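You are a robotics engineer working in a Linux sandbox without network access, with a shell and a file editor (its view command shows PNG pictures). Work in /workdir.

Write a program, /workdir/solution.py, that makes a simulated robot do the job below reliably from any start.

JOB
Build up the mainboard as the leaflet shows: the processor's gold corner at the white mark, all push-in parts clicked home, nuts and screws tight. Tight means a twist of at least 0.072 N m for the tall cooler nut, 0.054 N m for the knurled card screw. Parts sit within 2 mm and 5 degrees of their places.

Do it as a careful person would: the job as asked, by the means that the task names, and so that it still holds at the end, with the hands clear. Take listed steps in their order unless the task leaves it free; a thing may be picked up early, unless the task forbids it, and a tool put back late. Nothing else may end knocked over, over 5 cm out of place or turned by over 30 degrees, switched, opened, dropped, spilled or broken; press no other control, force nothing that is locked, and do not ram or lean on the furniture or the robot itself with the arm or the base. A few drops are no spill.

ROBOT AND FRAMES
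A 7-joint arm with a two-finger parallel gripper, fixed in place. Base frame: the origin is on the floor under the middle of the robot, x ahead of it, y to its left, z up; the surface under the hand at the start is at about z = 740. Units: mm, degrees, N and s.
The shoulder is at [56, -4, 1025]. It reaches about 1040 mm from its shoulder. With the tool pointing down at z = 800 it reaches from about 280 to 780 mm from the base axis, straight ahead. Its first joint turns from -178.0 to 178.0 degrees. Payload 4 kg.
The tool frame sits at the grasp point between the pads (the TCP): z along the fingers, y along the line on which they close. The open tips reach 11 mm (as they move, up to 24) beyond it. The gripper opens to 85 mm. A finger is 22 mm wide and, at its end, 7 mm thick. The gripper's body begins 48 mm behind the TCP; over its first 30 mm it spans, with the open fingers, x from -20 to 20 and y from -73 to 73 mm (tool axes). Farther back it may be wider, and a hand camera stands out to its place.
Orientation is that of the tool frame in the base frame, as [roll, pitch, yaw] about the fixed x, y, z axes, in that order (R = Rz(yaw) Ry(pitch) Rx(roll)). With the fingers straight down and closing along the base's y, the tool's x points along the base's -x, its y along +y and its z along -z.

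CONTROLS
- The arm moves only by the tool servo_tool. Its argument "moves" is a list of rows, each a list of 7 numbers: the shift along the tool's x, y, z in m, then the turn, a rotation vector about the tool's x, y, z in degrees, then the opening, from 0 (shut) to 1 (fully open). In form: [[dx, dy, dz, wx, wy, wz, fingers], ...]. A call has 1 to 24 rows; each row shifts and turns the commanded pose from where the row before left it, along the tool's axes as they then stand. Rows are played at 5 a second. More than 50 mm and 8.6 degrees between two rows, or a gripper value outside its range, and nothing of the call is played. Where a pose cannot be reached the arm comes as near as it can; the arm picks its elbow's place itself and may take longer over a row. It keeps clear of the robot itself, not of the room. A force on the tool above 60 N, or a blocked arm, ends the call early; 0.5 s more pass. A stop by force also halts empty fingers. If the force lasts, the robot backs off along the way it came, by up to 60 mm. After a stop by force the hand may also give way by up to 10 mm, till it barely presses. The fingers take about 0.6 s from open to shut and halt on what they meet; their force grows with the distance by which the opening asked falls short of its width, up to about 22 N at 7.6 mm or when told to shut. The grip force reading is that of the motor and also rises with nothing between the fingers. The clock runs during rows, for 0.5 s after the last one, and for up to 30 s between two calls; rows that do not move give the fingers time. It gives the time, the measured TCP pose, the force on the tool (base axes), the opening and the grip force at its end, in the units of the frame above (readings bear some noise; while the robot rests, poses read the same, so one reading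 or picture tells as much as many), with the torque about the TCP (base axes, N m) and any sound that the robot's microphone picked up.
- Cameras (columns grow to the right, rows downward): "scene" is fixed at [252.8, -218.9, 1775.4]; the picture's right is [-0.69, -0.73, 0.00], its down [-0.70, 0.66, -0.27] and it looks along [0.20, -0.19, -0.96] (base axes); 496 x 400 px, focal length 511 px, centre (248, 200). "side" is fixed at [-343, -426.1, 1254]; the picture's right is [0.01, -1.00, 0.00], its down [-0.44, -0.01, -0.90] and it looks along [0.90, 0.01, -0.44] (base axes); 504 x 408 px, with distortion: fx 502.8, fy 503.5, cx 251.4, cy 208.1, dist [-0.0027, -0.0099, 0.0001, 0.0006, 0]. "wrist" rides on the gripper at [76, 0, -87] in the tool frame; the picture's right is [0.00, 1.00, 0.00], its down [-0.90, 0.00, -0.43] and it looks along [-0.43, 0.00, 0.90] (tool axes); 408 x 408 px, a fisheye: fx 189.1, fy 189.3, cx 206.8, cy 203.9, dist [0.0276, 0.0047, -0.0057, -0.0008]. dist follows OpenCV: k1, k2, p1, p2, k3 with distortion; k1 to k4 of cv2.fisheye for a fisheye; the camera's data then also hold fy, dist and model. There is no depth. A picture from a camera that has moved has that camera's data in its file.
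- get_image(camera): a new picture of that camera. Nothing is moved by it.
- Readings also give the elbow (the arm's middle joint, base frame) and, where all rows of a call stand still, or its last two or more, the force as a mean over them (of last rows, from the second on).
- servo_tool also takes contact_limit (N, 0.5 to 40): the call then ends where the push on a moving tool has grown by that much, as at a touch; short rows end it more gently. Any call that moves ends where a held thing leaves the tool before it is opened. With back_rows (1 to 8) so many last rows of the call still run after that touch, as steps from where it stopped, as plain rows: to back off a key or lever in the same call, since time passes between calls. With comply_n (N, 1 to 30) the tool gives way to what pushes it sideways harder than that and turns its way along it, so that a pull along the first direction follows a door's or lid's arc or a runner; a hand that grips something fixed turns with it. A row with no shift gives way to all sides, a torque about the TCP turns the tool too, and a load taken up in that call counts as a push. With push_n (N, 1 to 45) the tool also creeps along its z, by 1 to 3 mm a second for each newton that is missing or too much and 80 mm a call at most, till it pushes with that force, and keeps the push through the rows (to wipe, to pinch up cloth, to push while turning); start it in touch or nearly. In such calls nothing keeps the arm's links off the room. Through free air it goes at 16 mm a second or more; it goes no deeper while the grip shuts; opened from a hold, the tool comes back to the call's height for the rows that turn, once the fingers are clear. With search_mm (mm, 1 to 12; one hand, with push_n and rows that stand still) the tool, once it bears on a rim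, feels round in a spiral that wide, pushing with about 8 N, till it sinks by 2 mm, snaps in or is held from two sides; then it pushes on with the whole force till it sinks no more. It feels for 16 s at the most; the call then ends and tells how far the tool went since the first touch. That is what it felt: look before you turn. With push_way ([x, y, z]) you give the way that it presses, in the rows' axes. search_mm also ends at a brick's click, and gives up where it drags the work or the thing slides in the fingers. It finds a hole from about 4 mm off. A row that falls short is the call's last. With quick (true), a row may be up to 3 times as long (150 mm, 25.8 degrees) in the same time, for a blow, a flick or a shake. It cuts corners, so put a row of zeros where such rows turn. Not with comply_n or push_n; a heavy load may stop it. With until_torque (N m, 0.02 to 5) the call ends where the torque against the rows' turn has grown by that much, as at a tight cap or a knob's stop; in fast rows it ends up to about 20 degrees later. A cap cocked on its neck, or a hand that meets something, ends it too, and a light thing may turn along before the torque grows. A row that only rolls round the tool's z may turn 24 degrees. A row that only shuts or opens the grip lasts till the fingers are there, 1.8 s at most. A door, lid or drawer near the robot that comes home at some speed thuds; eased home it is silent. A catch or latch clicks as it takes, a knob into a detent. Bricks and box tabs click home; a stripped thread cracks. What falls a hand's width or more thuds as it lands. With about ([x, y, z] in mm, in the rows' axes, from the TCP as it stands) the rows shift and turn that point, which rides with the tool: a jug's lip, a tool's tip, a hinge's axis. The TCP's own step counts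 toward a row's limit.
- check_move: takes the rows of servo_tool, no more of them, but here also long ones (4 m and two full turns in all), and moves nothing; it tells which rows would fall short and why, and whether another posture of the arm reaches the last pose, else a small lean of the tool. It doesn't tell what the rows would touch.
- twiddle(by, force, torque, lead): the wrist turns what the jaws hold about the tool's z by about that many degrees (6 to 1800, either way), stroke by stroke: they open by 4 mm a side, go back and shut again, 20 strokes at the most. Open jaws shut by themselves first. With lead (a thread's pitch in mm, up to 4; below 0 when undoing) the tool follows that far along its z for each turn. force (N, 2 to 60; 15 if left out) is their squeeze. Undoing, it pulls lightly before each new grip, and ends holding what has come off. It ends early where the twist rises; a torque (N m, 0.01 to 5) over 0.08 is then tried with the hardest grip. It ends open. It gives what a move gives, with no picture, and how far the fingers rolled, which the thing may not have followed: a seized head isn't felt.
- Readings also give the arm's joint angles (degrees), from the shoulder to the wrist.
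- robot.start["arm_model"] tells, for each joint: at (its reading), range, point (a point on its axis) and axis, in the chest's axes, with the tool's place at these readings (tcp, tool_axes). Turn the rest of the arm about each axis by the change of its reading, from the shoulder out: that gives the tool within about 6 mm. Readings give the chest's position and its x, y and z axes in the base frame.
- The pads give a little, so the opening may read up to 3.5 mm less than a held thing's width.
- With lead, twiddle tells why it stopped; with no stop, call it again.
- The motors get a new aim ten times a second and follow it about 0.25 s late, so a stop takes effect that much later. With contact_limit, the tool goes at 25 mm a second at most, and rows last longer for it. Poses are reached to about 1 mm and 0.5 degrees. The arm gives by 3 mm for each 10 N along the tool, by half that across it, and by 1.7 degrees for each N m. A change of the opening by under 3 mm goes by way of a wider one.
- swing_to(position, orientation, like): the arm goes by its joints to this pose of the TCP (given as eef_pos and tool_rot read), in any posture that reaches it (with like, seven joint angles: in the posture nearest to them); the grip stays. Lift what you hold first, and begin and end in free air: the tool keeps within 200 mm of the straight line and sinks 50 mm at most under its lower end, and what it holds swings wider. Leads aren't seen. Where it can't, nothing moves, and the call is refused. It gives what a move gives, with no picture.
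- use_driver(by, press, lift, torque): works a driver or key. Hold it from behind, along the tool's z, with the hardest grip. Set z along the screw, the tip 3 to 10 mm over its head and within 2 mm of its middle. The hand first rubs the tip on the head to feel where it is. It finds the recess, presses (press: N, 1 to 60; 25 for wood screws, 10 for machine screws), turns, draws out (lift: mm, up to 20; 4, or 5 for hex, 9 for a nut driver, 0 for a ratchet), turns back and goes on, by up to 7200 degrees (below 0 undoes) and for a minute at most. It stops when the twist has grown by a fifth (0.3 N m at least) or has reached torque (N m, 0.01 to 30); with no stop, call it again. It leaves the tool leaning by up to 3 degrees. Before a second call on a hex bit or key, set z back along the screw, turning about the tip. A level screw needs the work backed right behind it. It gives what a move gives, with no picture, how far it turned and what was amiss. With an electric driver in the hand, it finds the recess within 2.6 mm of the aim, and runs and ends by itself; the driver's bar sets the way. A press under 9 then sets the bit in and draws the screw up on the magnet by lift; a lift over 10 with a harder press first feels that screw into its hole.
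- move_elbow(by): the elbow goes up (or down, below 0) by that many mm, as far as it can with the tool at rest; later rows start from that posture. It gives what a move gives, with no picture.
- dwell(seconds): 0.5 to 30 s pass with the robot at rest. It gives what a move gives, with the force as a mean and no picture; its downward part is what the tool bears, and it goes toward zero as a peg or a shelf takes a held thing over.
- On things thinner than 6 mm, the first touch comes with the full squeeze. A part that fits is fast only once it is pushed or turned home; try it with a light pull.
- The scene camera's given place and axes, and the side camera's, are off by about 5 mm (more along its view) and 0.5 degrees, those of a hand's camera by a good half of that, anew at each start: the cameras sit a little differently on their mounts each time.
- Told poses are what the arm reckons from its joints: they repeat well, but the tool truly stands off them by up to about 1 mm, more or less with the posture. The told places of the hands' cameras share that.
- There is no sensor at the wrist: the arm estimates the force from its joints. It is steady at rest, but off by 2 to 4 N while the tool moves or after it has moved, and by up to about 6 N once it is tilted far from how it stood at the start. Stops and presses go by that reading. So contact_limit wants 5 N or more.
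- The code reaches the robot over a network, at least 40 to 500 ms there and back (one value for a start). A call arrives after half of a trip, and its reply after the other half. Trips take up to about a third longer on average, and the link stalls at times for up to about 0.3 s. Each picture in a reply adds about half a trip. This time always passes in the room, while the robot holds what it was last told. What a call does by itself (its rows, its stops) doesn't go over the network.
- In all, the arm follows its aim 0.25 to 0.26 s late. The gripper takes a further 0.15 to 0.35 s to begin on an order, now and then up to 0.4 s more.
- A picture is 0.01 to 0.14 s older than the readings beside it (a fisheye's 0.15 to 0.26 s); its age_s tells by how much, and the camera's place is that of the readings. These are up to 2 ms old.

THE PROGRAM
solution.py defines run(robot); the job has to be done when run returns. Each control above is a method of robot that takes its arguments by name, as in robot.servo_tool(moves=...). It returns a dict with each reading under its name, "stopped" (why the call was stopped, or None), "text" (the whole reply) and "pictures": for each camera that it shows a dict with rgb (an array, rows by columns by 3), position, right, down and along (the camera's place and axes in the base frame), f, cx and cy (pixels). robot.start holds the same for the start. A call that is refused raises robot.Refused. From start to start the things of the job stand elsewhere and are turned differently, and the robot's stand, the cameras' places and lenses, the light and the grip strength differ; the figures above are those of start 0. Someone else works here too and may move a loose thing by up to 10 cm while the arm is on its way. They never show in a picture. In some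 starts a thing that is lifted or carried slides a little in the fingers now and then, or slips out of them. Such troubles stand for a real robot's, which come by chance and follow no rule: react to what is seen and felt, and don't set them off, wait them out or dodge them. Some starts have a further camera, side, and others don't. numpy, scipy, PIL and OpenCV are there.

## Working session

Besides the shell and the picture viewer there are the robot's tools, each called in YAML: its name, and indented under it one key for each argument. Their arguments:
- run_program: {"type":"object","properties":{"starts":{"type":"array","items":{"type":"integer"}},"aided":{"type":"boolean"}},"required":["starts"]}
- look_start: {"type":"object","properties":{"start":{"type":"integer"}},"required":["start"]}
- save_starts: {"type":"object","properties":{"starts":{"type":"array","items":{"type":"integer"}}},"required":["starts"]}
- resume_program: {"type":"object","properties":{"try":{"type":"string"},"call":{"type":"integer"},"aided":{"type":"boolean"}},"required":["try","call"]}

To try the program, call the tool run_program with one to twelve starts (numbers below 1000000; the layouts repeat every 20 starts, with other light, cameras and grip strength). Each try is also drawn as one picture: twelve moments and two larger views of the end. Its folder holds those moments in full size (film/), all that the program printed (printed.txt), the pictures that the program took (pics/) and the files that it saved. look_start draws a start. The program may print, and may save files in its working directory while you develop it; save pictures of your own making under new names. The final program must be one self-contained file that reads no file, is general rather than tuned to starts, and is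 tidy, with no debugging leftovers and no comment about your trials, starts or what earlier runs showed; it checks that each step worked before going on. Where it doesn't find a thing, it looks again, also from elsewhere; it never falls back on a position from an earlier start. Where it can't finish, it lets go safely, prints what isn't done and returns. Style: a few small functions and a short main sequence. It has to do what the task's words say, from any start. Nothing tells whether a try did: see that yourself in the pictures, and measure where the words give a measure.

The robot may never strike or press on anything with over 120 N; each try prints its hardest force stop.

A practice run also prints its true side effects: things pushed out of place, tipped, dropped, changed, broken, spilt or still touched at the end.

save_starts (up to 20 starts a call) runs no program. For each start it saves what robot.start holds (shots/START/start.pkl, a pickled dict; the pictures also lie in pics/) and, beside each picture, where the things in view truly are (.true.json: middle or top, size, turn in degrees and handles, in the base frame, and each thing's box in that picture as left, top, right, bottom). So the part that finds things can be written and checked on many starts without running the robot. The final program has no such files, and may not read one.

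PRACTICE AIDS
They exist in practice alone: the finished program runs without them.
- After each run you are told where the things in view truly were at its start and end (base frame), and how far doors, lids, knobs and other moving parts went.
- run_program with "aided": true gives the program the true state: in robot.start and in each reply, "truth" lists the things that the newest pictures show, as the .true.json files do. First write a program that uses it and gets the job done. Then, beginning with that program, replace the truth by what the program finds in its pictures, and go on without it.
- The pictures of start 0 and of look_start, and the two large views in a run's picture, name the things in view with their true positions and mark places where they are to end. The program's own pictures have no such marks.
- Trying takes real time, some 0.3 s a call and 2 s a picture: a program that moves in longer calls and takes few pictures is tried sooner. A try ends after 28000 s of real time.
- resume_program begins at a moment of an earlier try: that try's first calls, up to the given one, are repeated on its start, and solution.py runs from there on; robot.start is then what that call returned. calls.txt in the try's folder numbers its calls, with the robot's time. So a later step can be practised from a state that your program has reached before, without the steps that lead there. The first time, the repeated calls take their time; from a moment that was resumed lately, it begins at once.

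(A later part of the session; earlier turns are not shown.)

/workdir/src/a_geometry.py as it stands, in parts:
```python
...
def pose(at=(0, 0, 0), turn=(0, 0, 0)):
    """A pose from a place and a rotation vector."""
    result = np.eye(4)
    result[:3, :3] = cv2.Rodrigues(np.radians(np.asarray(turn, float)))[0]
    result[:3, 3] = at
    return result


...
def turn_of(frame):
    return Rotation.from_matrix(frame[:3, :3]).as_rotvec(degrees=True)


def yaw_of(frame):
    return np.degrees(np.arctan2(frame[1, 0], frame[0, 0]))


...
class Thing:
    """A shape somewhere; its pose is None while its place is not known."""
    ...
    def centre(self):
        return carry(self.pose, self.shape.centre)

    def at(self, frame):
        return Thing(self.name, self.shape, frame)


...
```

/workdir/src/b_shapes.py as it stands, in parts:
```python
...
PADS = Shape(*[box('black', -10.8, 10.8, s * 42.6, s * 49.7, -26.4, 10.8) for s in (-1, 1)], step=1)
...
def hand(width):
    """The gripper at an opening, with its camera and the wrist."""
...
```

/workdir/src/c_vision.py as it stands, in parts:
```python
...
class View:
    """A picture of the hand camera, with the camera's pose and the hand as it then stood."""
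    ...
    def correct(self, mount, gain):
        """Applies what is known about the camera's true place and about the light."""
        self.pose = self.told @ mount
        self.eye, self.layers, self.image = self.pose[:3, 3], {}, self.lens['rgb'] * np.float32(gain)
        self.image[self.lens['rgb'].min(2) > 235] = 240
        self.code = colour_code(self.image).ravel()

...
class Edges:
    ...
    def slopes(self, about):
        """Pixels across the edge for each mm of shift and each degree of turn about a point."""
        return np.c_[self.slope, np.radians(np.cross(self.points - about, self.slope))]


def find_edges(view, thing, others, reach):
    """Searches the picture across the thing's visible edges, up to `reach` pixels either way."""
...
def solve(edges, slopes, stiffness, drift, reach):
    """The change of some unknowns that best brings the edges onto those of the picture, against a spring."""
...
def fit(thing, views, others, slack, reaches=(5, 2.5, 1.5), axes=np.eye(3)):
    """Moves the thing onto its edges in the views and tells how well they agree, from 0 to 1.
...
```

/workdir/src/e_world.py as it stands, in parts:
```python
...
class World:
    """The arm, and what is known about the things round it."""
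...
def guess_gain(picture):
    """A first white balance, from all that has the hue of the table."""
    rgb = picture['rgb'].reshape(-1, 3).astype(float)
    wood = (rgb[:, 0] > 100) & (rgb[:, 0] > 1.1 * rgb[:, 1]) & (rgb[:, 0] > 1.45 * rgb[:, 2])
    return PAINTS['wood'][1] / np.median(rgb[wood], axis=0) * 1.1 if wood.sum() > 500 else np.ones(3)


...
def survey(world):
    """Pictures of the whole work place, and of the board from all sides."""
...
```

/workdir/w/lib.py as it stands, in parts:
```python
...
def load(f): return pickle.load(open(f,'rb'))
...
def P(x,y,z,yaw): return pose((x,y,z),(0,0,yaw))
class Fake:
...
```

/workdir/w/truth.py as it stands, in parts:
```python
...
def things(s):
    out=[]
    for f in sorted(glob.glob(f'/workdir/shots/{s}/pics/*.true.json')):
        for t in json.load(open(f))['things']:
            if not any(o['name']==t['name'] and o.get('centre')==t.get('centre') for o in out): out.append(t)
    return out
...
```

```bash
cd /workdir; cat src/d_arm.py src/e_world.py; cat w/lib.py w/dev_survey.py w/build.py w/truth.py
```

```text
# ---------------------------------------------------------------- the arm

UPPER_ARM, FOREARM, WRIST = 420.8, 314.3, 309.5
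OPEN, CAMERA = 85, np.array([76, 0, -87])


def pointing_down(yaw):
    """The tool straight down, with the camera on the side that `yaw` points to."""
    return spin(Z, yaw + 180) @ spin(Y, 180)


class Arm:
    """Keeps the pose that the arm was last told and what it last read."""

    def __init__(self, robot):
        self.robot, self.opening, self.heard = robot, OPEN, ''
        self.shoulder = np.add(robot.start['chest position'], robot.start['arm_model']['point'][0] * (X + Y))
        self.read(robot.start)
        self.aim = self.tcp

    def read(self, reply):
        self.reply, self.width, self.force = reply, reply['grip_width'], np.array(reply['ft_force'])
        self.heard += reply['text']
        self.tcp = pose(reply['eef_pos'])
        self.tcp[:3, :3] = Rotation.from_euler('xyz', reply['tool_rot'], degrees=True).as_matrix()

    def posture(self, tool):
        """The joint angles for a tool pose with the elbow up, and how awkward they are: infinite out of reach."""
        wrist = tool[:3, 3] - WRIST * tool[:3, 2] - self.shoulder
        reach = norm(wrist)
        if not 290 < reach < UPPER_ARM + FOREARM - 6:
            return None, np.inf
        elbow = np.arccos((reach ** 2 - UPPER_ARM ** 2 - FOREARM ** 2) / (2 * UPPER_ARM * FOREARM))
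        lean = np.arccos(wrist[2] / reach) - np.arcsin(FOREARM * np.sin(elbow) / reach)
        swing, lean, elbow = np.degrees([np.arctan2(wrist[1], wrist[0]), lean, elbow])
        rest = (spin(Z, swing) @ spin(Y, lean + elbow))[:3, :3].T @ tool[:3, :3] * (-1, -1, 1)
        roll, bend, twist = np.degrees([np.arctan2(rest[1, 2], rest[0, 2]), np.arccos(rest[2, 2].clip(-1, 1)),
                                        np.arctan2(rest[2, 1], -rest[2, 0])])
        if abs(roll) > 125:
            roll, bend, twist = roll - 180 * np.sign(roll), -bend, twist - 180 * np.sign(twist)
        if abs(bend) > 110 or abs(twist) > 160:
            return None, np.inf
        strain = max(abs(twist) - 100, 0) / 30 + max(25 - abs(bend), 0) / 10 + max(abs(bend) - 95, 0) / 10 + max(reach - 715, 0) / 14
        return np.array([swing, lean, 0, elbow, -roll, bend, -twist]), strain

    def tool_at(self, angles):
        tool = pose(self.shoulder)
        for roll, bend, length in zip(angles[0:6:2] * (1, -1, -1), angles[1:6:2], (UPPER_ARM, FOREARM, WRIST)):
            tool = tool @ spin(Z, roll) @ spin(Y, bend) @ pose(length * Z)
        return tool @ spin(Z, 180 - angles[6])

    def play(self, rows, **options):
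        for first in range(0, len(rows), 24):
            self.read(self.robot.servo_tool(moves=rows[first:first + 24], **options))
            if self.reply['stopped']:
                break

    def glide(self, *targets, step=45, **options):
        """Straight moves through the targets; tells whether the last was reached."""
        rows = []
        for target in targets:
            shift, turn = target[:3, 3] - self.aim[:3, 3], turn_of(inv(self.aim) @ target)
            count = int(max(norm(shift) / step, norm(turn) / 8)) + 1
            for n in range(count):
                axes = (self.aim @ pose(turn=turn * n / count))[:3, :3]
                rows.append([*map(float, shift @ axes / count / 1000), *map(float, turn / count), float(self.opening / OPEN)])
            self.aim = target
        self.play(rows, **options)
        arrived = not self.reply['stopped'] and norm((self.tcp - self.aim)[:3, 3]) < 6
        if not arrived:
            self.aim = self.tcp
        return arrived

    def swing(self, target):
        """A move by the joints, which also sets the elbow up again."""
        angles = Rotation.from_matrix(target[:3, :3]).as_euler('xyz', degrees=True)
        self.read(self.robot.swing_to(position=target[:3, 3].tolist(), orientation=angles.tolist(),
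                                      like=self.posture(target)[0].tolist()))
        self.aim = target

    def grip(self, opening):
        self.opening = min(max(opening, 0), OPEN)
        self.play([[0, 0, 0, 0, 0, 0, float(self.opening / OPEN)]] * 3)

    def settle(self):
        self.read(self.robot.dwell(seconds=0.5))
        self.aim = self.tcp

    def hand(self):
        return Thing('hand', hand(round(self.width)), self.tcp)

    def within_reach(self, tool):
        """The pose itself, or the nearest one toward or away from the robot that the arm reaches with ease."""
        outward = unit((tool[:3, 3] - WRIST * tool[:3, 2] - self.shoulder) * (X + Y))
        options = [pose(outward * shift) @ tool for shift in sorted(range(-400, 200, 10), key=abs)]
        return min(options, key=lambda option: 60 * self.posture(option)[1] + norm((option - tool)[:3, 3]))


# ---------------------------------------------------------------- the work place

FLAT = (3, 3, 1, 0.05, 0.05, 3)


class World:
    """The arm, and what is known about the things round it."""

    def __init__(self, robot):
        self.arm, self.mount, self.gain, self.level = Arm(robot), np.eye(4), np.ones(3), 740
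        self.board, self.table, self.leaflet = Thing('board', BOARD), Thing('table', TABLE), Thing('leaflet', LEAFLET)
        self.things, self.held = [self.board, self.table, self.leaflet], None

    def others(self, *apart):
        return [thing for thing in self.things if thing.pose is not None and thing not in apart]

    def carried(self, tool):
        """The hand at a tool pose, and what it holds."""
        load = [self.held[0].at(tool @ self.held[1])] if self.held else []
        return [self.arm.hand().at(tool), *load]

    def room(self, movers, *apart):
        return min((gap(mover, thing) for mover in movers for thing in self.others(*apart)), default=np.inf)

    def raised(self, tool, height):
        """The pose lifted till all that the arm carries is that high above the table."""
        lowest = min(carry(thing.pose, thing.shape.hull)[:, 2].min() for thing in self.carried(tool))
        return self.arm.within_reach(pose(max(self.level + height - lowest, 0) * Z) @ tool)

    def travel(self, target):
        """Up, across and down to the target, no higher than it takes to clear everything."""
        arm, apart = self.arm, self.held[:1] if self.held else ()
        for height in range(70, 300, 25):
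            start, end = self.raised(arm.aim, height), self.raised(target, height)
            path = between(start, end, 16)
            postures = [arm.posture(tool)[0] for tool in path]
            straight = (all(angles is not None for angles in postures) and abs(np.diff(postures, axis=0)).max() < 20
                        and abs(postures[0] - arm.reply['joint angles']).max() < 25)
            if not straight:
                first = arm.reply['joint angles'] if postures[0] is None else postures[0]
                path = [arm.tool_at(angles) for angles in np.linspace(first, postures[-1], 16)]
            if all(self.room(self.carried(tool), *apart) > 18 for tool in path):
                break
        if straight:
            arrived = arm.glide(start, end, target)
        else:
            arm.glide(start)
            arm.swing(end)
            arrived = not arm.reply['stopped'] and arm.glide(target)
        if not arrived:
            raise Trouble('the arm did not get where it was sent')

    def snap(self):
        self.arm.settle()
        picture = self.arm.robot.get_image(camera='wrist')['pictures']['wrist']
        return View(picture, self.arm.hand(), self.mount, self.gain)

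    def look(self, point, yaw, distance, tilt=0):
        """A picture of a point from that far above it, the camera facing `yaw` from the fingers."""
        tool = pointing_down(yaw) @ spin(Y, tilt)
        tool[:3, 3] = point - tool[:3, :3] @ (CAMERA + distance * Z)
        self.travel(self.arm.within_reach(tool))
        return self.snap()

    def spots(self, middle, radius, count=30000):
        """Random spots just above the table, round a point."""
        spots = np.c_[rng.uniform(-radius, radius, (count, 2)) + middle[:2], self.level + rng.uniform(5, 35, count)]
        return spots[norm(spots[:, :2] - middle[:2], axis=1) < radius]


def guess_gain(picture):
    """A first white balance, from all that has the hue of the table."""
    rgb = picture['rgb'].reshape(-1, 3).astype(float)
    wood = (rgb[:, 0] > 100) & (rgb[:, 0] > 1.1 * rgb[:, 1]) & (rgb[:, 0] > 1.45 * rgb[:, 2])
    return PAINTS['wood'][1] / np.median(rgb[wood], axis=0) * 1.1 if wood.sum() > 500 else np.ones(3)


def find_board(world):
    """Looks for the board where the first picture suggests it, and then all round the robot."""
    arm, board = world.arm, world.board
    picture = arm.reply['pictures']['wrist']
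    world.gain = guess_gain(picture)
    view = View(picture, arm.hand(), world.mount, world.gain)
    spots = world.spots(arm.shoulder, 900)
    hint = np.median(Finder(BOARD, [view], []).guesses(spots, [np.eye(4)])[:, :3, 3], axis=0) - arm.shoulder
    for turn in (0, -45, 45, -90, 90):
        yaw = np.degrees(np.arctan2(hint[1], hint[0])) + turn
        view = world.look(carry(spin(Z, yaw), (540, 0, world.level)) + arm.shoulder * (X + Y), yaw, 420)
        world.gain = guess_gain(view.lens)
        view.correct(world.mount, world.gain)
        finder = Finder(BOARD, [view], [])
        board.pose = finder.climb(finder.guesses(spots, [pose(world.level * Z)]), (30, 30, 0, 0, 0, 15))[0]
        if fit(board, [view], [], (10, 10, 5, 0.5, 0.5, 3)) > 0.22 and finder.rate(board.pose[None])[1][0] > 5000:
            return view
    raise Trouble('the board was not found')


def survey(world):
    """Pictures of the whole work place, and of the board from all sides."""
    def look(x, y, turn, distance, tilt=0):
        return world.look(carry(world.board.pose, (x, y, 0)), yaw_of(world.board.pose) + 90 + turn, distance, tilt)
    views = [look(0, -10, -90, 230, -20), look(0, -10, 90, 230, -20)]
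    return views + [look(x, y, 0, 280) for x, y in ((-110, -120), (-310, -120), (-310, 90), (-110, 90),
                                                    (110, 90), (310, 90), (310, -120), (110, -120))]


import glob,pickle,sys,time
for _f in sorted(glob.glob('/workdir/src/[a-y]_*.py')): exec(compile(open(_f).read(),_f,'exec'))
from cam import save
from mos import tile
from truth import things as truth_things
np.set_printoptions(precision=2,suppress=True,linewidth=170)
def load(f): return pickle.load(open(f,'rb'))
def mkview(p):
    t,R=p['tcp']; T=pose(t); T[:3,:3]=R
    return View(p,Thing('hand',hand(round(p['grip'])),T),np.eye(4),(1,1.09,1.23))
def draw(view,things,centre,w,px=400,others=(),hand=True):
    centre=np.asarray(centre,float)
    d=unit(centre-view.eye); up=-view.pose[:3,1]; ex=unit(np.cross(d,up)); ey=np.cross(ex,d)
    u,v=np.meshgrid((np.arange(px)+.5)/px*w-w/2,w/2-(np.arange(px)+.5)/px*w)
    im=sample(view.image,view.project(centre+u[...,None]*ex+v[...,None]*ey))
    im=(255*(im/255).clip(0,1)**.75).astype(np.uint8)
    for t in things:
        e=find_edges(view,t,[o for o in [*things,*others]+[view.hand]*hand if o is not t],1.5)
        r=e.points-view.eye; r=r*(norm(centre-view.eye)/(r@d))[:,None]+view.eye-centre
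        wt=e.match(np.zeros(len(r)),.7)[1] if len(r) else []
        for q,k in zip(r,wt):
            cv2.circle(im,(int((q@ex/w+.5)*px),int((.5-q@ey/w)*px)),1,(0,255,0) if k>.3 else (255,0,255),-1)
    return im
def over(view,things,scale=1):
    im=cv2.resize((255*(view.image/255).clip(0,1)**.75).astype(np.uint8)[:320],None,fx=scale,fy=scale,interpolation=cv2.INTER_CUBIC)
    for t in things:
        e=find_edges(view,t,[o for o in [*things,view.hand] if o is not t],1.5)
        wt=e.match(np.zeros(len(e.points)),.7)[1] if len(e.points) else []
        for q,k in zip(((view.project(e.points)+.5)*scale).astype(int),wt):
            if q[1]<len(im): im[q[1],q[0]]=(0,255,0) if k>.3 else (255,0,255)
    return im
def label(im,t): cv2.putText(im,str(t),(3,14),0,.5,(255,255,0)); return im
def near(V,Xp,n=4):
    o=[(norm(Xp-v.eye),i) for i,v in enumerate(V) if norm(v.project(np.array(Xp,float))-[206,204])<175 and (v.project(np.array(Xp,float))[1]<220 or abs(v.project(np.array(Xp,float))[0]-200)<45 and v.project(np.array(Xp,float))[1]<290)]
    return [V[i] for _,i in sorted(o)[:n]]
def fitdims(thing,views,others,sig=3,reaches=(5,3,2,1.5),show=True,hand=True):
    """frees every solid's bounds; pose stays"""
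    sh=thing.shape; names=list(PAINTS); M=len(sh.low); lo,hi=sh.low.copy(),sh.high.copy(); drift=np.zeros(6*M)
    for reach in reaches:
        s=Shape(*[(names[p],r,l,h) for p,r,l,h in zip(sh.paint,sh.rod,lo,hi)],step=sh.step); t=Thing('',s,thing.pose)
        E=[find_edges(v,t,[*others]+[v.hand]*hand,reach) for v in views]; SL=[]
        for e in E:
            f=((carry(inv(t.pose),e.points)-s.low[e.solid])/(2*s.half[e.solid])); g=e.slope@t.pose[:3,:3]
            J=np.zeros((len(f),M,6)); J[np.arange(len(f)),e.solid]=np.c_[g*(1-f),g*f]; SL.append(J.reshape(len(f),6*M))
        K=np.eye(6*M)/sig**2
        for m in range(M):
            if s.half[m,2]<.2:
                a=np.zeros(6*M);a[6*m+2]=1;a[6*m+5]=-1;K+=np.outer(a,a)*1e4
            if s.rod[m]:
                a=np.zeros(6*M);a[6*m+np.array([0,3,1,4])]=[-1,1,1,-1];K+=np.outer(a,a)*1e4
        c,w=solve(E,SL,K,drift,reach); drift+=c; c=c.reshape(M,6); lo+=c[:,:3]; hi+=c[:,3:]; hi=np.maximum(hi,lo+.05)
    A=np.vstack(SL); sd=np.sqrt(np.diag(inv(A.T*w@A/.49+K))).reshape(M,6)
    if show:
        print(thing.name,'q',w.mean().round(2))
        for m in range(M):
            f=lambda v,k:('%.1f'%v)+('?' if sd[m,k]>.3 else '')
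            print(' ',m,names[sh.paint[m]],'rod' if sh.rod[m] else '', ' | '.join(f(lo[m,k],k)+' '+f(hi[m,k],k+3) for k in range(3)))
    return Thing(thing.name,Shape(*[(names[p],r,l,h) for p,r,l,h in zip(sh.paint,sh.rod,lo,hi)],step=sh.step),thing.pose)
def P(x,y,z,yaw): return pose((x,y,z),(0,0,yaw))
class Fake:
    def __init__(s,n): s.start=load(f'/workdir/shots/{n}/start.pkl')
LAY={0: ([354.9, -294.9, 1036.4], [708.0, -334.0, 785.0], [373.0, -281.0, 761.0], [321.0, -460.0, 751.0], [558.0, -65.0, 748.0]), 1: ([276.5, -367.7, 1071.3], [491.0, -342.0, 758.0], [585.0, -247.0, 761.0], [196.0, -499.0, 751.0], [730.0, -325.0, 748.0]), 2: ([65.2, -370.0, 1116.0], [370.0, -392.0, 770.0], [550.0, -250.0, 756.0], [245.0, -506.0, 754.0], [614.0, -177.0, 748.0]), 3: ([372.9, -269.0, 1036.5], [454.0, -507.0, 751.0], [399.0, -339.0, 758.0], [98.0, -535.0, 757.0], [485.0, -121.0, 748.0]), 4: ([-149.4, -344.9, 1086.4], [303.0, -568.0, 761.0], [232.0, -350.0, 760.0], [180.0, -506.0, 754.0], [674.0, -353.0, 748.0]), 5: ([518.1, -164.5, 1031.5], [403.0, -290.0, 767.0], [320.0, -158.0, 750.0], [170.0, -407.0, 751.0], [731.0, -264.0, 748.0]), 6: ([447.5, -55.7, 1039.4], [403.0, -461.0, 771.0], [566.0, -356.0, 758.0], [286.0, -472.0, 754.0], [753.0, -287.0, 748.0]), 7: ([430.3, -89.1, 1093.1], [538.0, -374.0, 763.0], [704.0, -241.0, 749.0], [264.0, -494.0, 751.0], [710.0, -422.0, 748.0]), 8: ([497.3, -188.5, 1051.9], [553.0, -287.0, 761.0], [356.0, -338.0, 765.0], [226.0, -532.0, 751.0], [435.0, -79.0, 748.0]), 9: ([446.9, -109.1, 1069.4], [577.0, -378.0, 747.0], [427.0, -419.0, 756.0], [77.0, -542.0, 757.0], [526.0, -172.0, 748.0]), 10: ([445.2, -284.4, 1037.4], [560.0, -314.0, 770.0], [329.0, -127.0, 749.0], [218.0, -444.0, 757.0], [740.0, -313.0, 748.0]), 11: ([400.0, -226.4, 1122.8],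 [666.0, -316.0, 753.0], [344.0, -195.0, 752.0], [258.0, -494.0, 751.0], [501.0, 2.0, 748.0]), 12: ([270.7, -373.9, 1078.4], [346.0, -456.0, 778.0], [637.0, -320.0, 754.0], [157.0, -477.0, 751.0], [660.0, -244.0, 748.0]), 13: ([461.8, -56.0, 1060.3], [402.0, -253.0, 763.0], [504.0, -301.0, 770.0], [259.0, -436.0, 757.0], [714.0, -102.0, 748.0]), 14: ([379.2, -254.8, 1117.8], [546.0, -295.0, 760.0], [345.0, -455.0, 776.0], [239.0, -538.0, 751.0], [734.0, -320.0, 748.0]), 15: ([52.8, -436.9, 1068.0], [345.0, -340.0, 753.0], [547.0, -541.0, 775.0], [223.0, -611.0, 746.0], [487.0, -168.0, 748.0]), 16: ([321.0, -346.0, 1101.5], [413.0, -462.0, 766.0], [459.0, -296.0, 756.0], [241.0, -542.0, 751.0], [653.0, -271.0, 748.0]), 17: ([85.0, -476.1, 1038.5], [419.0, -500.0, 776.0], [654.0, -217.0, 753.0], [283.0, -353.0, 751.0], [638.0, -460.0, 748.0]), 18: ([225.8, -400.8, 1051.4], [553.0, -138.0, 756.0], [539.0, -377.0, 755.0], [175.0, -436.0, 754.0], [698.0, -296.0, 748.0]), 19: ([86.6, -366.1, 1089.5], [725.0, -334.0, 747.0], [467.0, -368.0, 787.0], [259.0, -319.0, 751.0], [881.0, -265.0, 748.0])}
import pickle,time,traceback
class Spy:
    def __init__(s,robot): s.robot=robot; s.start=robot.start; s.Refused=robot.Refused; s.last=robot.start; s.shots=[]
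    def __getattr__(s,name):
        def call(**k):
            t=s.last['clock']
            r=getattr(s.robot,name)(**k)
            if name=='get_image': s.shots.append((r['pictures']['wrist'],{k:v for k,v in s.last.items() if k not in('pictures','arm_model')}))
            else:
                s.last=r
            return r
        return call
def run(robot):
    robot=Spy(robot); world=World(robot)
    try:
        find_board(world); print('board',world.board.pose[:3,3].round(1),yaw_of(world.board.pose),world.gain.round(2),len(robot.shots))
        survey(world)
        n=min(LAY,key=lambda k:norm(np.subtract(LAY[k][0],robot.start['eef_pos']))); _,g,c,sc,ch=LAY[n]
        for p,turns in((sc,(0,)),(g,(-50,50)),(c,(50,-50)),(ch,(0,))):
            for t in turns: world.look(np.array(p),np.degrees(np.arctan2(p[1],p[0]-60))+t,185,-10)
    except Exception: print(traceback.format_exc()[-700:])
    pickle.dump((robot.shots,world.board.pose),open('survey.pkl','wb'))
import glob,sys
src=''.join(open(f).read() for f in sorted(glob.glob('/workdir/src/[a-y]_*.py')))
for f in sys.argv[1:]: src+='\n\n'+open(f).read()
open('/workdir/solution.py','w').write(src.rstrip()+'\n')
import json, glob
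def things(s):
    out=[]
    for f in sorted(glob.glob(f'/workdir/shots/{s}/pics/*.true.json')):
        for t in json.load(open(f))['things']:
            if not any(o['name']==t['name'] and o.get('centre')==t.get('centre') for o in out): out.append(t)
    return out
if __name__=='__main__':
    import collections
    D=collections.defaultdict(list)
    for s in range(20):
        for t in things(s): D[t['name']].append((s,t))
    for n,l in D.items():
        print('==',n,l[0][1]['size'], len(l))
        print('  '+' | '.join(f"{s}:{[int(x) for x in t['centre']]} y{int(t['yaw'])} t{t['tilt']}" for s,t in l))
```

View /workdir/start0/pics/000_scene.png

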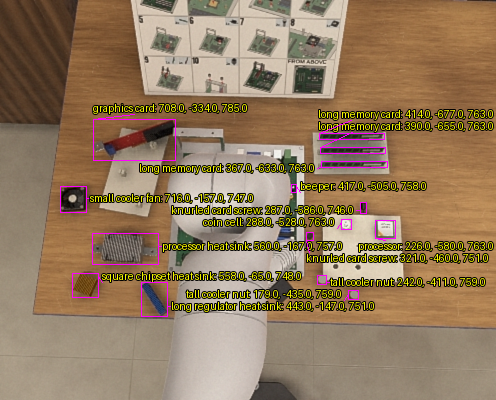

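```bash
cd /workdir; python3 w/truth.py | cut -c1-900; python3 - <<'E'
import sys; sys.path.insert(0,'w')
from truth import things
import json
for t in things(0): print(json.dumps(t)[:400])
E
cat w/s0.py w/t1.py w/mos.py; ls runs
```

```text
== processor [38.0, 38.0, 5.0] 20
  0:[226, -580, 763] y-135 t0 | 1:[105, -635, 763] y-130 t0 | 2:[74, -598, 763] y-140 t0 | 3:[56, -632, 763] y-133 t0 | 4:[87, -675, 763] y-135 t0 | 5:[120, -544, 763] y-135 t0 | 6:[158, -635, 763] y-139 t0 | 7:[191, -615, 763] y-135 t0 | 8:[120, -615, 763] y-135 t0 | 9:[40, -641, 763] y-130 t0 | 10:[144, -550, 763] y-134 t0 | 11:[120, -544, 763] y-135 t0 | 12:[97, -645, 763] y-138 t0 | 13:[200, -524, 763] y-143 t0 | 14:[90, -642, 763] y-138 t0 | 15:[75, -690, 763] y-138 t0 | 16:[111, -640, 763] y-138 t0 | 17:[194, -620, 763] y-133 t0 | 18:[85, -580, 763] y-135 t0 | 19:[181, -529, 763] y-140 t0
== processor heat sink [132.0, 55.0, 34.0] 20
  0:[560, -167, 757] y-136 t0 | 1:[373, -192, 757] y28 t0 | 2:[464, -41, 757] y133 t0 | 3:[384, -180, 757] y-130 t0 | 4:[417, -208, 757] y-129 t0 | 5:[456, -110, 757] y-135 t0 | 6:[528, -183, 757] y-133 t0 | 7:[507, -161, 757] y-151 t0 | 8:[444, -169, 757] y-135 t0 | 9:[433, -142, 757] y36 t0 | 10:[453, -56, 757] y-140 t0 | 11:[453, -112, 757] y-129 t0 | 12:[451, -126, 757] y55 t0 | 13:[562, -74, 757] y-135 t0 | 14:[465, -131, 757] y20 t0 | 15:[400, -274, 757] y-142 t1 | 16:[425, -144, 757] y-132 t0 | 17:[492, -181, 757] y-126 t0 | 18:[374, -155, 757] y-53 t0 | 19:[428, -109, 757] y-92 t1
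== coin cell [20.0, 20.0, 3.0] 20
  0:[288, -528, 763] y-135 t0 | 1:[162, -578, 763] y-130 t0 | 2:[140, -551, 763] y-140 t0 | 3:[115, -578, 763] y-133 t0 | 4:[148, -623, 763] y-135 t0 | 5:[182, -493, 763] y-135 t0 | 6:[223, -588, 763] y-139 t0 | 7:[252, -564, 763] y-135 t0 | 8:[182, -564, 763] y-135 t0 | 9:[96, -584, 763] y-130 t0 | 10:[205, -498, 763] y-134 t0 | 11:[182, -493, 763] y-135 t0 | 12:[161, -597, 763] y-138 t0 | 13:[268, -481, 763] y-143 t0 | 14:[154, -593, 763] y-138 t0 | 15:[139, -642, 763] y-138 t0 | 16:[175, -592, 763] y-138 t0 | 17:[253, -566, 763] y-133 t0 | 18:[146, -528, 763] y-135 t0 | 19:[247, -483, 763] y-140 t0
== beeper [12.0, 12.0, 15.0] 20
  0:[417, -505, 758] y-15 t0 | 1:[259, -530, 748] y-51 t71 | 2:[-3, -557, 760] y-74 t0 | 3:[100, -757, 747] y-114 t0 | 4:[52, -726, 747] y52 t0 | 5:[241, -240, 747] y-81 t0 | 6:[481, -446, 758] y-69 t0 | 7:[170, -470, 747] y-138 t0 | 8:[-15, -598, 747] y-17 t0 | 9:[320, -358, 758] y57 t0 | 10:[444, -322, 758] y122 t0 | 11:[61, -366, 747] y-145 t0 | 12:[267, -547, 747] y66 t0 | 13:[299, -251, 747] y-151 t0 | 14:[313, -553, 758] y-57 t0 | 15:[260, -812, 747] y-23 t0 | 16:[44, -677, 747] y-41 t0 | 17:[85, -537, 747] y-28 t0 | 18:[322, -578, 750] y45 t0 | 19:[256, -231, 747] y110 t0
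== tall cooler nut [16.0, 16.0, 38.0] 40
  0:[242, -411, 759] y-170 t0 | 0:[179, -435, 759] y159 t0 | 1:[117, -409, 759] y-126 t0 | 1:[58, -452, 759] y-106 t0 | 2:[142, -333, 759] y134 t0 | 2:[81, -389, 759] y175 t0 | 3:[57, -439, 759] y-38 t0 | 3:[-58, -499, 759] y-8 t0 | 4:[54, -514, 759] y-57 t0 | 4:[88, -471, 759] y-107 t0 | 5:[177, -284, 759] y157 t0 | 5:[139, -310, 759] y-48 t0 | 6:[260, -368, 759] y7 t0 | 6:[160, -416, 759] y-73 t0 | 7:[214, -454, 759] y-51 t0 | 7:[175, -521, 763] y-135 t0 | 8:[83, -438, 759] y56 t0 | 8:[153, -423, 759] y148 t0 | 9:[62, -437, 759] y-173 t0 | 9:[-47, -489, 759] y22 t0 | 10:[206, -377, 759] y-30 t0 | 10:[145, -321, 759] y71 t0 | 11:[136, -419, 763] y-135 t0 | 11:[102, -355, 759] y163 t0 | 12:[192, -412, 762] y-178 t0 | 12:[18, -517, 759] y73 t0 | 13:[260, -265, 759] y94 t0 | 13:[159, -343, 759] y5 t0 | 14:[111, -428, 759] y-79 t0 | 14:[79, -547, 763] y-138 t0 | 15:[103, -480, 759] y79 t0 |
== small cooler fan [50.0, 50.0, 15.0] 20
  0:[716, -157, 747] y141 t0 | 1:[587, -184, 747] y-135 t0 | 2:[439, -201, 747] y-50 t0 | 3:[632, -401, 747] y80 t0 | 4:[572, -256, 747] y129 t0 | 5:[544, -37, 747] y-73 t0 | 6:[685, -185, 747] y80 t0 | 7:[373, -238, 747] y15 t0 | 8:[645, -212, 747] y-97 t0 | 9:[648, -418, 747] y-135 t0 | 10:[612, -55, 747] y49 t0 | 11:[597, -129, 747] y-126 t0 | 12:[568, -170, 747] y-108 t0 | 13:[528, -6, 747] y153 t0 | 14:[355, -205, 747] y-177 t0 | 15:[597, -259, 747] y110 t0 | 16:[560, -148, 747] y121 t0 | 17:[564, -64, 747] y32 t0 | 18:[468, -80, 747] y-113 t0 | 19:[569, -88, 747] y158 t0
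== square chipset heat sink [35.0, 35.0, 17.0] 20
  0:[558, -65, 748] y-154 t0 | 1:[730, -325, 748] y-175 t0 | 2:[614, -177, 748] y142 t0 | 3:[485, -121, 748] y97 t0 | 4:[674, -353, 748] y-88 t0 | 5:[731, -264, 748] y-92 t0 | 6:[753, -287, 748] y-144 t0 | 7:[710, -422, 748] y-145 t0 | 8:[435, -79, 748] y-9 t0 | 9:[526, -172, 748] y18 t0 | 10:[740, -313, 748] y-66 t0 | 11:[501, 2, 748] y-132 t0 | 12:[660, -244, 748] y-127 t0 | 13:[714, -102, 748] y74 t0 | 14:[734, -320, 748] y-96 t0 | 15:[487, -168, 748] y36 t0 | 16:[653, -271, 748] y-157 t0 | 17:[638, -460, 748] y136 t0 | 18:[698, -296, 748] y-33 t0 | 19:[881, -265, 748] y-61 t0
== long regulator heat sink [70.0, 14.0, 22.0] 20
  0:[443, -147, 751] y-8 t0 | 1:[485, -107, 751] y56 t0 | 2:[314, -136, 751] y84 t0 | 3:[159, -316, 751] y-161 t0 | 4:[278, -215, 751] y62 t0 | 5:[472, 0, 751] y66 t0 | 6:[564, -69, 751] y-41 t0 | 7:[687, -172, 751] y-16 t0 | 8:[345, -200, 751] y-40 t0 | 9:[267, -198, 751] y-178 t0 | 10:[549, 16, 751] y110 t0 | 11:[381, -74, 751] y24 t0 | 12:[287, -240, 751] y-148 t0 | 13:[401, -119, 751] y-40 t0 | 14:[270, -262, 751] y75 t0 | 15:[181, -436, 751] y-125 t0 | 16:[359, -227, 751] y-21 t0 | 17:[437, -140, 751] y45 t0 | 18:[275, -186, 751] y161 t0 | 19:[623, 10, 751] y-172 t0
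== long memory card [133.0, 4.0, 30.0] 60
  0:[367, -633, 763] y-133 t0 | 0:[390, -655, 763] y-133 t0 | 0:[414, -677, 763] y-133 t0 | 1:[208, -691, 763] y-138 t0 | 1:[230, -715, 763] y-138 t0 | 1:[251, -739, 763] y-138 t0 | 2:[225, -639, 763] y-164 t0 | 2:[234, -669, 763] y-164 t0 | 2:[243, -700, 763] y-164 t0 | 3:[165, -672, 763] y-134 t0 | 3:[188, -694, 763] y-134 t0 | 3:[211, -716, 763] y-134 t0 | 4:[157, -707, 763] y-137 t0 | 4:[179, -730, 763] y-137 t0 | 4:[201, -754, 763] y-137 t0 | 5:[173, -604, 763] y-129 t0 | 5:[198, -624, 763] y-129 t0 | 5:[223, -644, 763] y-129 t0 | 6:[280, -680, 763] y-131 t0 | 6:[304, -701, 763] y-131 t0 | 6:[328, -723, 763] y-131 t0 | 7:[284, -688, 763] y-110 t0 | 7:[314, -699, 763] y-110 t0 | 7:[344, -710, 763] y-110 t0 | 8:[202, -670, 763] y-124 t0 | 8:[229, -688, 763] y-124 t0 | 8:[255, -706, 763] y-124 t0 | 9:[187, -686, 763] y-155 t0 | 9:[200, -715, 763] y-155 t0 | 9:[214, -744, 763] y-155 t0 
== graphics card [18.0, 167.0, 74.0] 20
  0:[708, -334, 785] y-22 t0 | 1:[491, -342, 758] y-153 t92 | 2:[370, -392, 770] y48 t91 | 3:[454, -507, 751] y-40 t80 | 4:[303, -568, 761] y-135 t92 | 5:[403, -290, 767] y142 t90 | 6:[403, -461, 771] y129 t52 | 7:[538, -374, 763] y53 t58 | 8:[553, -287, 761] y130 t78 | 9:[577, -378, 747] y67 t90 | 10:[560, -314, 770] y152 t52 | 11:[666, -316, 753] y137 t93 | 12:[346, -456, 778] y120 t39 | 13:[402, -253, 763] y75 t90 | 14:[546, -295, 760] y-64 t64 | 15:[345, -340, 753] y169 t90 | 16:[413, -462, 766] y-67 t86 | 17:[419, -500, 776] y83 t92 | 18:[553, -138, 756] y157 t90 | 19:[725, -334, 747] y41 t90
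== knurled card screw [13.0, 13.0, 22.0] 40
  0:[321, -460, 751] y-151 t0 | 0:[287, -586, 746] y45 t90 | 1:[196, -499, 751] y49 t180 | 1:[114, -570, 757] y-130 t0 | 2:[245, -506, 754] y-115 t0 | 2:[115, -409, 751] y-78 t0 | 3:[98, -535, 757] y-133 t0 | 3:[68, -568, 757] y-133 t0 | 4:[180, -506, 754] y125 t0 | 4:[101, -611, 757] y-135 t0 | 5:[170, -407, 751] y102 t0 | 5:[89, -393, 751] y23 t0 | 6:[286, -472, 754] y82 t0 | 6:[303, -555, 751] y41 t0 | 7:[264, -494, 751] y-171 t0 | 7:[247, -605, 757] y100 t4 | 8:[226, -532, 751] y-177 t0 | 8:[134, -552, 757] y-135 t0 | 9:[77, -542, 757] y-130 t0 | 9:[48, -577, 757] y-130 t0 | 10:[218, -444, 757] y-5 t5 | 10:[158, -487, 757] y-134 t0 | 11:[258, -494, 751] y-71 t0 | 11:[134, -481, 757] y-135 t0 | 12:[157, -477, 751] y-180 t0 | 12:[114, -582, 757] y-138 t0 | 13:[259, -436, 757] y-143 t0 | 13:[223, -463, 757] y-143 t0 | 14:[239, -538, 751] y-49 t0 | 14:[108, -579, 757] y-138 t0 | 15:[223,
== network card [18.0, 107.0, 74.0] 20
  0:[373, -281, 761] y-68 t86 | 1:[585, -247, 761] y56 t89 | 2:[550, -250, 756] y-55 t89 | 3:[399, -339, 758] y-147 t90 | 4:[232, -350, 760] y-54 t98 | 5:[320, -158, 750] y-52 t91 | 6:[566, -356, 758] y-135 t89 | 7:[704, -241, 749] y-139 t90 | 8:[356, -338, 765] y135 t89 | 9:[427, -419, 756] y39 t94 | 10:[329, -127, 749] y-158 t90 | 11:[344, -195, 752] y110 t89 | 12:[637, -320, 754] y-137 t83 | 13:[504, -301, 770] y-36 t89 | 14:[345, -455, 776] y39 t85 | 15:[547, -541, 775] y-166 t15 | 16:[459, -296, 756] y-155 t65 | 17:[654, -217, 753] y-119 t90 | 18:[539, -377, 755] y66 t83 | 19:[467, -368, 787] y167 t2
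{"name": "processor", "centre": [226.0, -580.0, 763.0], "size": [38.0, 38.0, 5.0], "yaw": -135.0, "tilt": 0, "foot_top_z": [761.0, 766.0], "box": [375, 220, 395, 238]}
{"name": "processor heat sink", "centre": [560.0, -167.0, 757.0], "size": [132.0, 55.0, 34.0], "yaw": -136.0, "tilt": 0, "foot_top_z": [740.0, 774.0], "box": [92, 233, 158, 264]}
{"name": "coin cell", "centre": [288.0, -528.0, 763.0], "size": [20.0, 20.0, 3.0], "yaw": -135.0, "tilt": 0, "foot_top_z": [761.0, 764.0], "box": [341, 219, 351, 229]}
{"name": "beeper", "centre": [417.0, -505.0, 758.0], "size": [12.0, 12.0, 15.0], "yaw": -15.0, "tilt": 0, "foot_top_z": [751.0, 766.0], "box": [291, 184, 296, 192]}
{"name": "tall cooler nut", "centre": [242.0, -411.0, 759.0], "size": [16.0, 16.0, 38.0], "yaw": -170.0, "tilt": 0, "foot_top_z": [740.0, 778.0], "box": [317, 275, 326, 284]}
{"name": "tall cooler nut", "centre": [179.0, -435.0, 759.0], "size": [16.0, 16.0, 38.0], "yaw": 159.0, "tilt": 0, "foot_top_z": [740.0, 778.0], "box": [348, 290, 358, 299]}
{"name": "small cooler fan", "centre": [716.0, -157.0, 747.0], "size": [50.0, 50.0, 15.0], "yaw": 141.0, "tilt": 0, "foot_top_z": [740.0, 755.0], "box": [60, 186, 86, 212]}
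{"name": "square chipset heat sink", "centre": [558.0, -65.0, 748.0], "size": [35.0, 35.0, 17.0], "yaw": -154.0, "tilt": 0, "foot_top_z": [740.0, 757.0], "box": [72, 273, 98, 297]}
{"name": "long regulator heat sink", "centre": [443.0, -147.0, 751.0], "size": [70.0, 14.0, 22.0], "yaw": -8.0, "tilt": 0, "foot_top_z": [740.0, 762.0], "box": [141, 282, 167, 316]}
{"name": "long memory card", "centre": [367.0, -633.0, 763.0], "size": [133.0, 4.0, 30.0], "yaw": -133.0, "tilt": 0, "foot_top_z": [748.0, 778.0], "box": [321, 161, 387, 167]}
{"name": "long memory card", "centre": [390.0, -655.0, 763.0], "size": [133.0, 4.0, 30.0], "yaw": -133.0, "tilt": 0, "foot_top_z": [748.0, 778.0], "box": [320, 147, 385, 153]}
{"name": "long memory card", "centre": [414.0, -677.0, 763.0], "size": [133.0, 4.0, 30.0], "yaw": -133.0, "tilt": 0, "foot_top_z": [748.0, 778.0], "box": [319, 133, 384, 139]}
{"name": "graphics card", "centre": [708.0, -334.0, 785.0], "size": [18.0, 167.0, 74.0], "yaw": -22.0, "tilt": 0, "foot_top_z": [748.0, 821.0], "box": [93, 119, 175, 160]}
{"name": "knurled card screw", "centre": [321.0, -460.0, 751.0], "size": [13.0, 13.0, 22.0], "yaw": -151.0, "tilt": 0, "foot_top_z": [740.0, 762.0], "box": [306, 232, 313, 240]}
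{"name": "network card", "centre": [373.0, -281.0, 761.0], "size": [18.0, 107.0, 74.0], "yaw": -68.0, "tilt": 86, "foot_top_z": [748.0, 774.0]}
{"name": "knurled card screw", "centre": [287.0, -586.0, 746.0], "size": [13.0, 13.0, 22.0], "yaw": 45.0, "tilt": 90, "foot_top_z": [739.0, 754.0], "box": [360, 202, 366, 213]}
from lib import *
V=[mkview(p) for p in load('../runs/006_start0/cal.pkl')]; G=[mkview(p) for p in load('../runs/007_start0/cal.pkl')]
gp,np_=load('cards0.pkl')
T={t.name:t for t in [Thing('board',BOARD,P(462.9,-392.86,740,-135.06)),Thing('stand',STAND,P(676.1,-289.98,740,-144.137)),
 Thing('tray',TRAY,P(229.16,-523.88,740,-135.06)@pose((-2.9,0,0))),Thing('rack',RACK,P(390,-655.14,740,-132.9)),
 Thing('gfx',GRAPHICS_CARD,gp),Thing('net',NETWORK_CARD,np_),
 Thing('cpu',PROCESSOR,P(226,-580,761,-135)),Thing('cell',CELL,P(288,-528,761,-135)),Thing('beeper',BEEPER,P(417,-505,750.6,0)),
 Thing('sink',PROCESSOR_SINK,P(560,-167,740,-136)),Thing('nut',NUT,P(242,-411,740,0)),Thing('nut2',NUT,P(179,-435,740,0)),
 Thing('fan',FAN,P(716,-157,740,141)),Thing('chip',CHIPSET_SINK,P(558,-65,740,-154)),Thing('reg',REGULATOR_SINK,P(443,-147,740,-8)),
 Thing('mem',MEMORY,P(367,-633,748,-133)),Thing('mem2',MEMORY,P(390,-655,748,-133)),Thing('mem3',MEMORY,P(414,-677,748,-133)),
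 Thing('screw',SCREW,P(321,-460,740,0)),Thing('screw2',SCREW,P(287,-586,746.3,45)@spin(X,90)@pose((0,0,-11)))]}
def rest(t): return [o for o in T.values() if o is not t]
from lib import *
I=[]
t=time.time();paint_odds();print(time.time()-t)
for s in range(20):
    arm=Arm(Fake(s)); pic=arm.reply['pictures']['wrist']
    if s in (0,12,4): print(np.round(arm.posture(arm.tcp)[0],1),arm.reply['joint angles'])
    rgb=pic['rgb'].reshape(-1,3); gain=200/np.percentile(rgb,95,axis=0)
    v=View(pic,arm.hand(),np.eye(4),gain)
    t=time.time()
    F=Finder(BOARD,[v],[])
    spots=np.c_[rng.uniform(-800,800,(40000,2)),np.full(40000,750)]
    poses=F.guesses(spots,[pose(740*Z)])
    poses=F.climb(poses,(30,30,0,0,0,15))
    b=Thing('b',BOARD,poses[0]); g,c=F.rate(poses); q=fit(b,[v],[],(10,10,5,.5,.5,3))
    print(s,gain,b.pose[:3,3],round(yaw_of(b.pose),1),(g/c)[0].round(2),c[0].round(),q.round(2),round(time.time()-t,1))
    I.append(label(over(v,[b]),s)[:,20:390])
save('t2.png',tile(I,5))
from cam import *
import pickle
def frame(o,yaw):
    a=np.radians(yaw); return np.array(o,float),np.array([np.cos(a),np.sin(a),0]),np.array([-np.sin(a),np.cos(a),0])
def view(p,o,ex,ey,w,h,s):
    u,v=np.meshgrid((np.arange(int(w*s))+.5)/s-w/2,h/2-(np.arange(int(h*s))+.5)/s)
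    X=np.asarray(o)+u[...,None]*ex+v[...,None]*ey
    uv=project(p,X).astype(np.float32)
    ok=(np.hypot(uv[...,0]-p['cx'],uv[...,1]-p['cy'])<200)&(uv[...,1]>2)&((uv[...,1]<232)|((abs(uv[...,0]-200)<60)&(uv[...,1]<310)))
    d=X-p['position']; n=np.cross(ex,ey); L=np.linalg.norm(d,axis=-1)
    return cv2.remap(p['rgb'],uv[...,0],uv[...,1],cv2.INTER_CUBIC).astype(np.float32),ok,abs(d@n)/L,L
def mosaic(S,o,ex,ey,w,h,s,pw=40):
    A=0;W=1e-30
    for p in S:
        im,ok,c,L=view(p,o,ex,ey,w,h,s); wt=ok*c**pw*(100/L)**6
        A=A+im*wt[...,None]; W=W+wt
    return (A/W[...,None]).clip(0,255).astype(np.uint8)
def grid(im,u0,v0,s,step=10,gain=1.0):
    im=(255*(im/255.)**(1/gain)).astype(np.uint8).copy(); H,W=im.shape[:2]; w,h=W/s,H/s
    for u in np.arange(np.ceil((u0-w/2)/step)*step,u0+w/2,step):
        x=int(round((u-u0+w/2)*s-.5)); cv2.line(im,(x,0),(x,6),(255,255,0)); cv2.putText(im,'%g'%u,(x-10,18),0,.36,(255,255,0))
        for v in np.arange(np.ceil((v0-h/2)/step)*step,v0+h/2,step):
            y=int(round((v0+h/2-v)*s-.5)); cv2.drawMarker(im,(x,y),(255,0,255),0,5)
    for v in np.arange(np.ceil((v0-h/2)/step)*step,v0+h/2,step):
        y=int(round((v0+h/2-v)*s-.5)); cv2.line(im,(0,y),(6,y),(255,255,0)); cv2.putText(im,'%g'%v,(8,y+4),0,.36,(255,255,0))
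    return im
def sweep(S,o,ex,ey,w,h,zs,s=2):
    n=np.cross(ex,ey); out=[]
    for z in zs:
        V=[view(p,o+n*z,ex,ey,w,h,s) for p in S]; V=[v[0].mean(-1) for v in V if v[1].all()]
        V=np.array([(v-cv2.GaussianBlur(v,(0,0),3*s)).ravel() for v in V]); V/=np.linalg.norm(V,axis=1,keepdims=True)
        out.append(((V@V.T).sum()-len(V))/(len(V)**2-len(V)))
    return np.array(out)
def zoom(p,X,w,px=400,up=(0,0,1)):
    d=np.asarray(X,float)-p['position']; d/=np.linalg.norm(d)
    up=np.array(up,float) if abs(d[2])<0.9 else -np.array(p['down'])
    ex=np.cross(d,up); ex/=np.linalg.norm(ex); ey=np.cross(ex,d)
    im=rect(p,X,ex,ey,w,w,(px+.01)/w)
    return (255*(im/255.)**(1/1.4)).astype(np.uint8)
def tile(I,n):
    I=list(I)+[np.zeros_like(I[0])]*(-len(I)%n)
    return np.vstack([np.hstack(I[i:i+n]) for i in range(0,len(I),n)])
def best(S,X,n=3):
    out=[]
    for i,p in enumerate(S):
        uv=project(p,X); d=np.asarray(X)-p['position']
        if np.hypot(uv[0]-p['cx'],uv[1]-p['cy'])<175 and (uv[1]<220 or abs(uv[0]-200)<45 and uv[1]<290): out.append((np.linalg.norm(d),i))
    return [i for _,i in sorted(out)[:n]]
002_start1
003_start0
004_start0
005_start0
006_start0
007_start0
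008_start0
008_start6
009_start1
009_start10
009_start2
009_start3
009_start4
009_start5
009_start7
009_start8
009_start9
010_start11
010_start12
010_start13
010_start14
010_start15
010_start16
010_start17
010_start18
010_start19
010_start20
010_start26
```

```bash
cd /workdir/w; cat > sv.py <<'E'
from lib import *
import os
RUN={n:glob.glob(f'/workdir/runs/0[01][09]_start{ {0:20,6:26}.get(n,n)}/survey.pkl')[0] for n in range(20)}
def tcp_of(r):
    T=pose(r['eef_pos']); T[:3,:3]=Rotation.from_euler('xyz',r['tool_rot'],degrees=True).as_matrix(); return T
def loadsv(n):
    shots,bp=load(RUN[n]); w=World(Fake(n)); w.gain=guess_gain(shots[0][0]); w.board.pose=bp
    return w,[View(p,Thing('hand',hand(round(r['grip_width'])),tcp_of(r)),w.mount,w.gain) for p,r in shots]
E
cat > c1.py <<'E'
from sv import *
def calib(world,views,pads=None,intr=False):
    board,drift=world.board,np.zeros(12)
    board.pose=P(*board.pose[:2,3],740,yaw_of(board.pose))
    K=np.diag(1/np.square([4,4,4,.5,.5,.5,10,10,.02,.02,.02,3]))
    for reach in (8,5,2.5,1.5):
        E,S,c=[],[],board.centre()
        for v in views:
            e=find_edges(v,board,[v.hand],reach); E.append(e)
            S.append(np.c_[-e.slopes(v.eye)@np.kron(np.eye(2),v.pose[:3,:3]),e.slopes(c)])
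        ch,w=solve(E,S,K,drift,reach); drift+=ch
        world.mount=world.mount@pose(ch[:3],ch[3:6]); board.pose=pose(c+ch[6:9],ch[9:])@pose(-c)@board.pose
        for v in views: v.correct(world.mount,world.gain)
    return w.mean()
if __name__=='__main__':
  out={}
  for n in range(20):
    w,V=loadsv(n); t=time.time()
    q=calib(w,[V[i] for i in (0,1,2,3,6,7,10)])
    for v in V: v.correct(w.mount,w.gain)
    # per-view board residual
    res=[]
    for i in (0,1,2,3,6,7,10):
        b=w.board.at(w.board.pose.copy()); fit(b,[V[i]],[],(1,1,1,.02,.02,.5),(2.5,1.5)); res.append((b.pose-w.board.pose)[:3,3])
    # pads residual
    E=[];S=[]
    pp=np.zeros(6)
    for reach in (4,2.5,1.5):
        E=[find_edges(v,Thing('',PADS,v.hand.pose@pose(pp[:3])),[],reach) for v in V]
        S=[e.slopes(v.hand.pose[:3,3])@np.kron(np.eye(2),v.hand.pose[:3,:3]) for e,v in zip(E,V)]
        c,ww=solve(E,S,np.diag(1/np.square([3,3,3,.01,.01,.01])),pp,reach); pp+=c
    print(n,'q %.2f'%q,w.mount[:3,3].round(1),turn_of(w.mount).round(2),'res',np.abs(res).max(0).round(2),'pads',pp[:3],ww.mean().round(2),round(time.time()-t,1))
    out[n]=(w.mount,w.board.pose)
  pickle.dump(out,open('cal20.pkl','wb'))
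E
python3 c1.py
```

```text
0 q 0.46 [ 0.8  0.5 -2.4] [-0.13  0.18  0.04] res [0.33 0.16 0.62] pads [ 0.1  -0.29 -0.06] 0.31 1.7
1 q 0.47 [ 0.8  2.3 -1.3] [ 0.12 -0.02  0.06] res [0.2  0.34 0.44] pads [-0.41  0.18 -0.28] 0.31 1.4
2 q 0.28 [ 0.8 -0.8 -0.2] [-0.13  0.28 -0.16] res [0.33 0.36 0.76] pads [ 0.1   0.2  -0.07] 0.24 1.4
3 q 0.40 [  2.6   0.4 -11.3] [-0.09 -0.07 -0.03] res [0.32 0.22 0.88] pads [ 0.04  0.11 -0.25] 0.25 1.4
4 q 0.36 [-0.8 -0.1  2.2] [-0.19  0.07 -0.37] res [0.31 0.34 0.58] pads [ 0.05 -0.13 -0.48] 0.3 1.4
5 q 0.38 [-0.7  1.2  0.2] [-0.1  -0.15  0.04] res [0.59 0.14 0.39] pads [0.01 0.52 0.14] 0.27 1.5
6 q 0.40 [ 1.4 -1.4  0.8] [-0.09 -0.05 -0.47] res [0.37 0.33 0.26] pads [-0.3   0.19  0.04] 0.27 1.5
7 q 0.39 [ 3.5 -0.3 -1.5] [-0.02  0.39 -0.01] res [0.18 0.35 0.46] pads [-0.43 -0.09 -0.49] 0.29 1.5
8 q 0.43 [ 1.5  2.7 -0.1] [-0.1   0.38 -0.28] res [0.25 0.41 0.25] pads [-0.18  0.51 -0.11] 0.3 1.5
9 q 0.44 [-0.7  0.5 -2.9] [-0.1   0.26 -0.  ] res [0.38 0.31 0.71] pads [-0.08  0.25  0.05] 0.31 1.4
10 q 0.31 [ 2.6 -4.   2.4] [0.18 0.4  0.27] res [0.33 0.34 0.67] pads [-0.04  0.21  0.56] 0.21 1.5
11 q 0.40 [-0.3  0.3 -3.6] [-0.5  0.1  0.3] res [0.25 0.24 0.84] pads [0.21 0.06 0.01] 0.3 1.4
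12 q 0.41 [-0.2 -1.1 -4.3] [ 0.07 -0.28 -0.05] res [0.23 0.33 0.34] pads [-0.27  0.05 -0.35] 0.3 1.4
13 q 0.38 [ 2.3  0.4 -2.2] [-0.13  0.07  0.04] res [0.27 0.24 0.47] pads [-0.24 -0.23 -0.33] 0.29 1.4
14 q 0.42 [ 0.2  0.2 -8.6] [-0.38  0.14  0.03] res [0.35 0.37 0.39] pads [-0.31 -0.08 -0.42] 0.29 1.4
15 q 0.35 [ 1.5 -0.6 -1. ] [-0.01  0.23 -0.02] res [0.33 0.16 0.63] pads [ 0.03  0.06 -0.46] 0.28 1.4
16 q 0.42 [ 0.2  2.7 -0.2] [-0.29 -0.2  -0.  ] res [0.23 0.23 0.25] pads [-0.33  0.01 -0.13] 0.32 1.4
17 q 0.40 [-0.3  4.2 -0.7] [-0.21  0.02 -0.05] res [0.39 0.26 0.31] pads [-0.13  0.02  0.16] 0.31 1.4
18 q 0.46 [ 2.6  0.6 -1.2] [0.17 0.2  0.18] res [0.41 0.29 0.36] pads [-0.41 -0.18  0.01] 0.29 1.4
19 q 0.32 [ 0.3  0.8 -7.9] [-0.02  0.22  0.2 ] res [0.35 0.55 0.45] pads [-0.37  0.31 -1.13] 0.21 1.4
```

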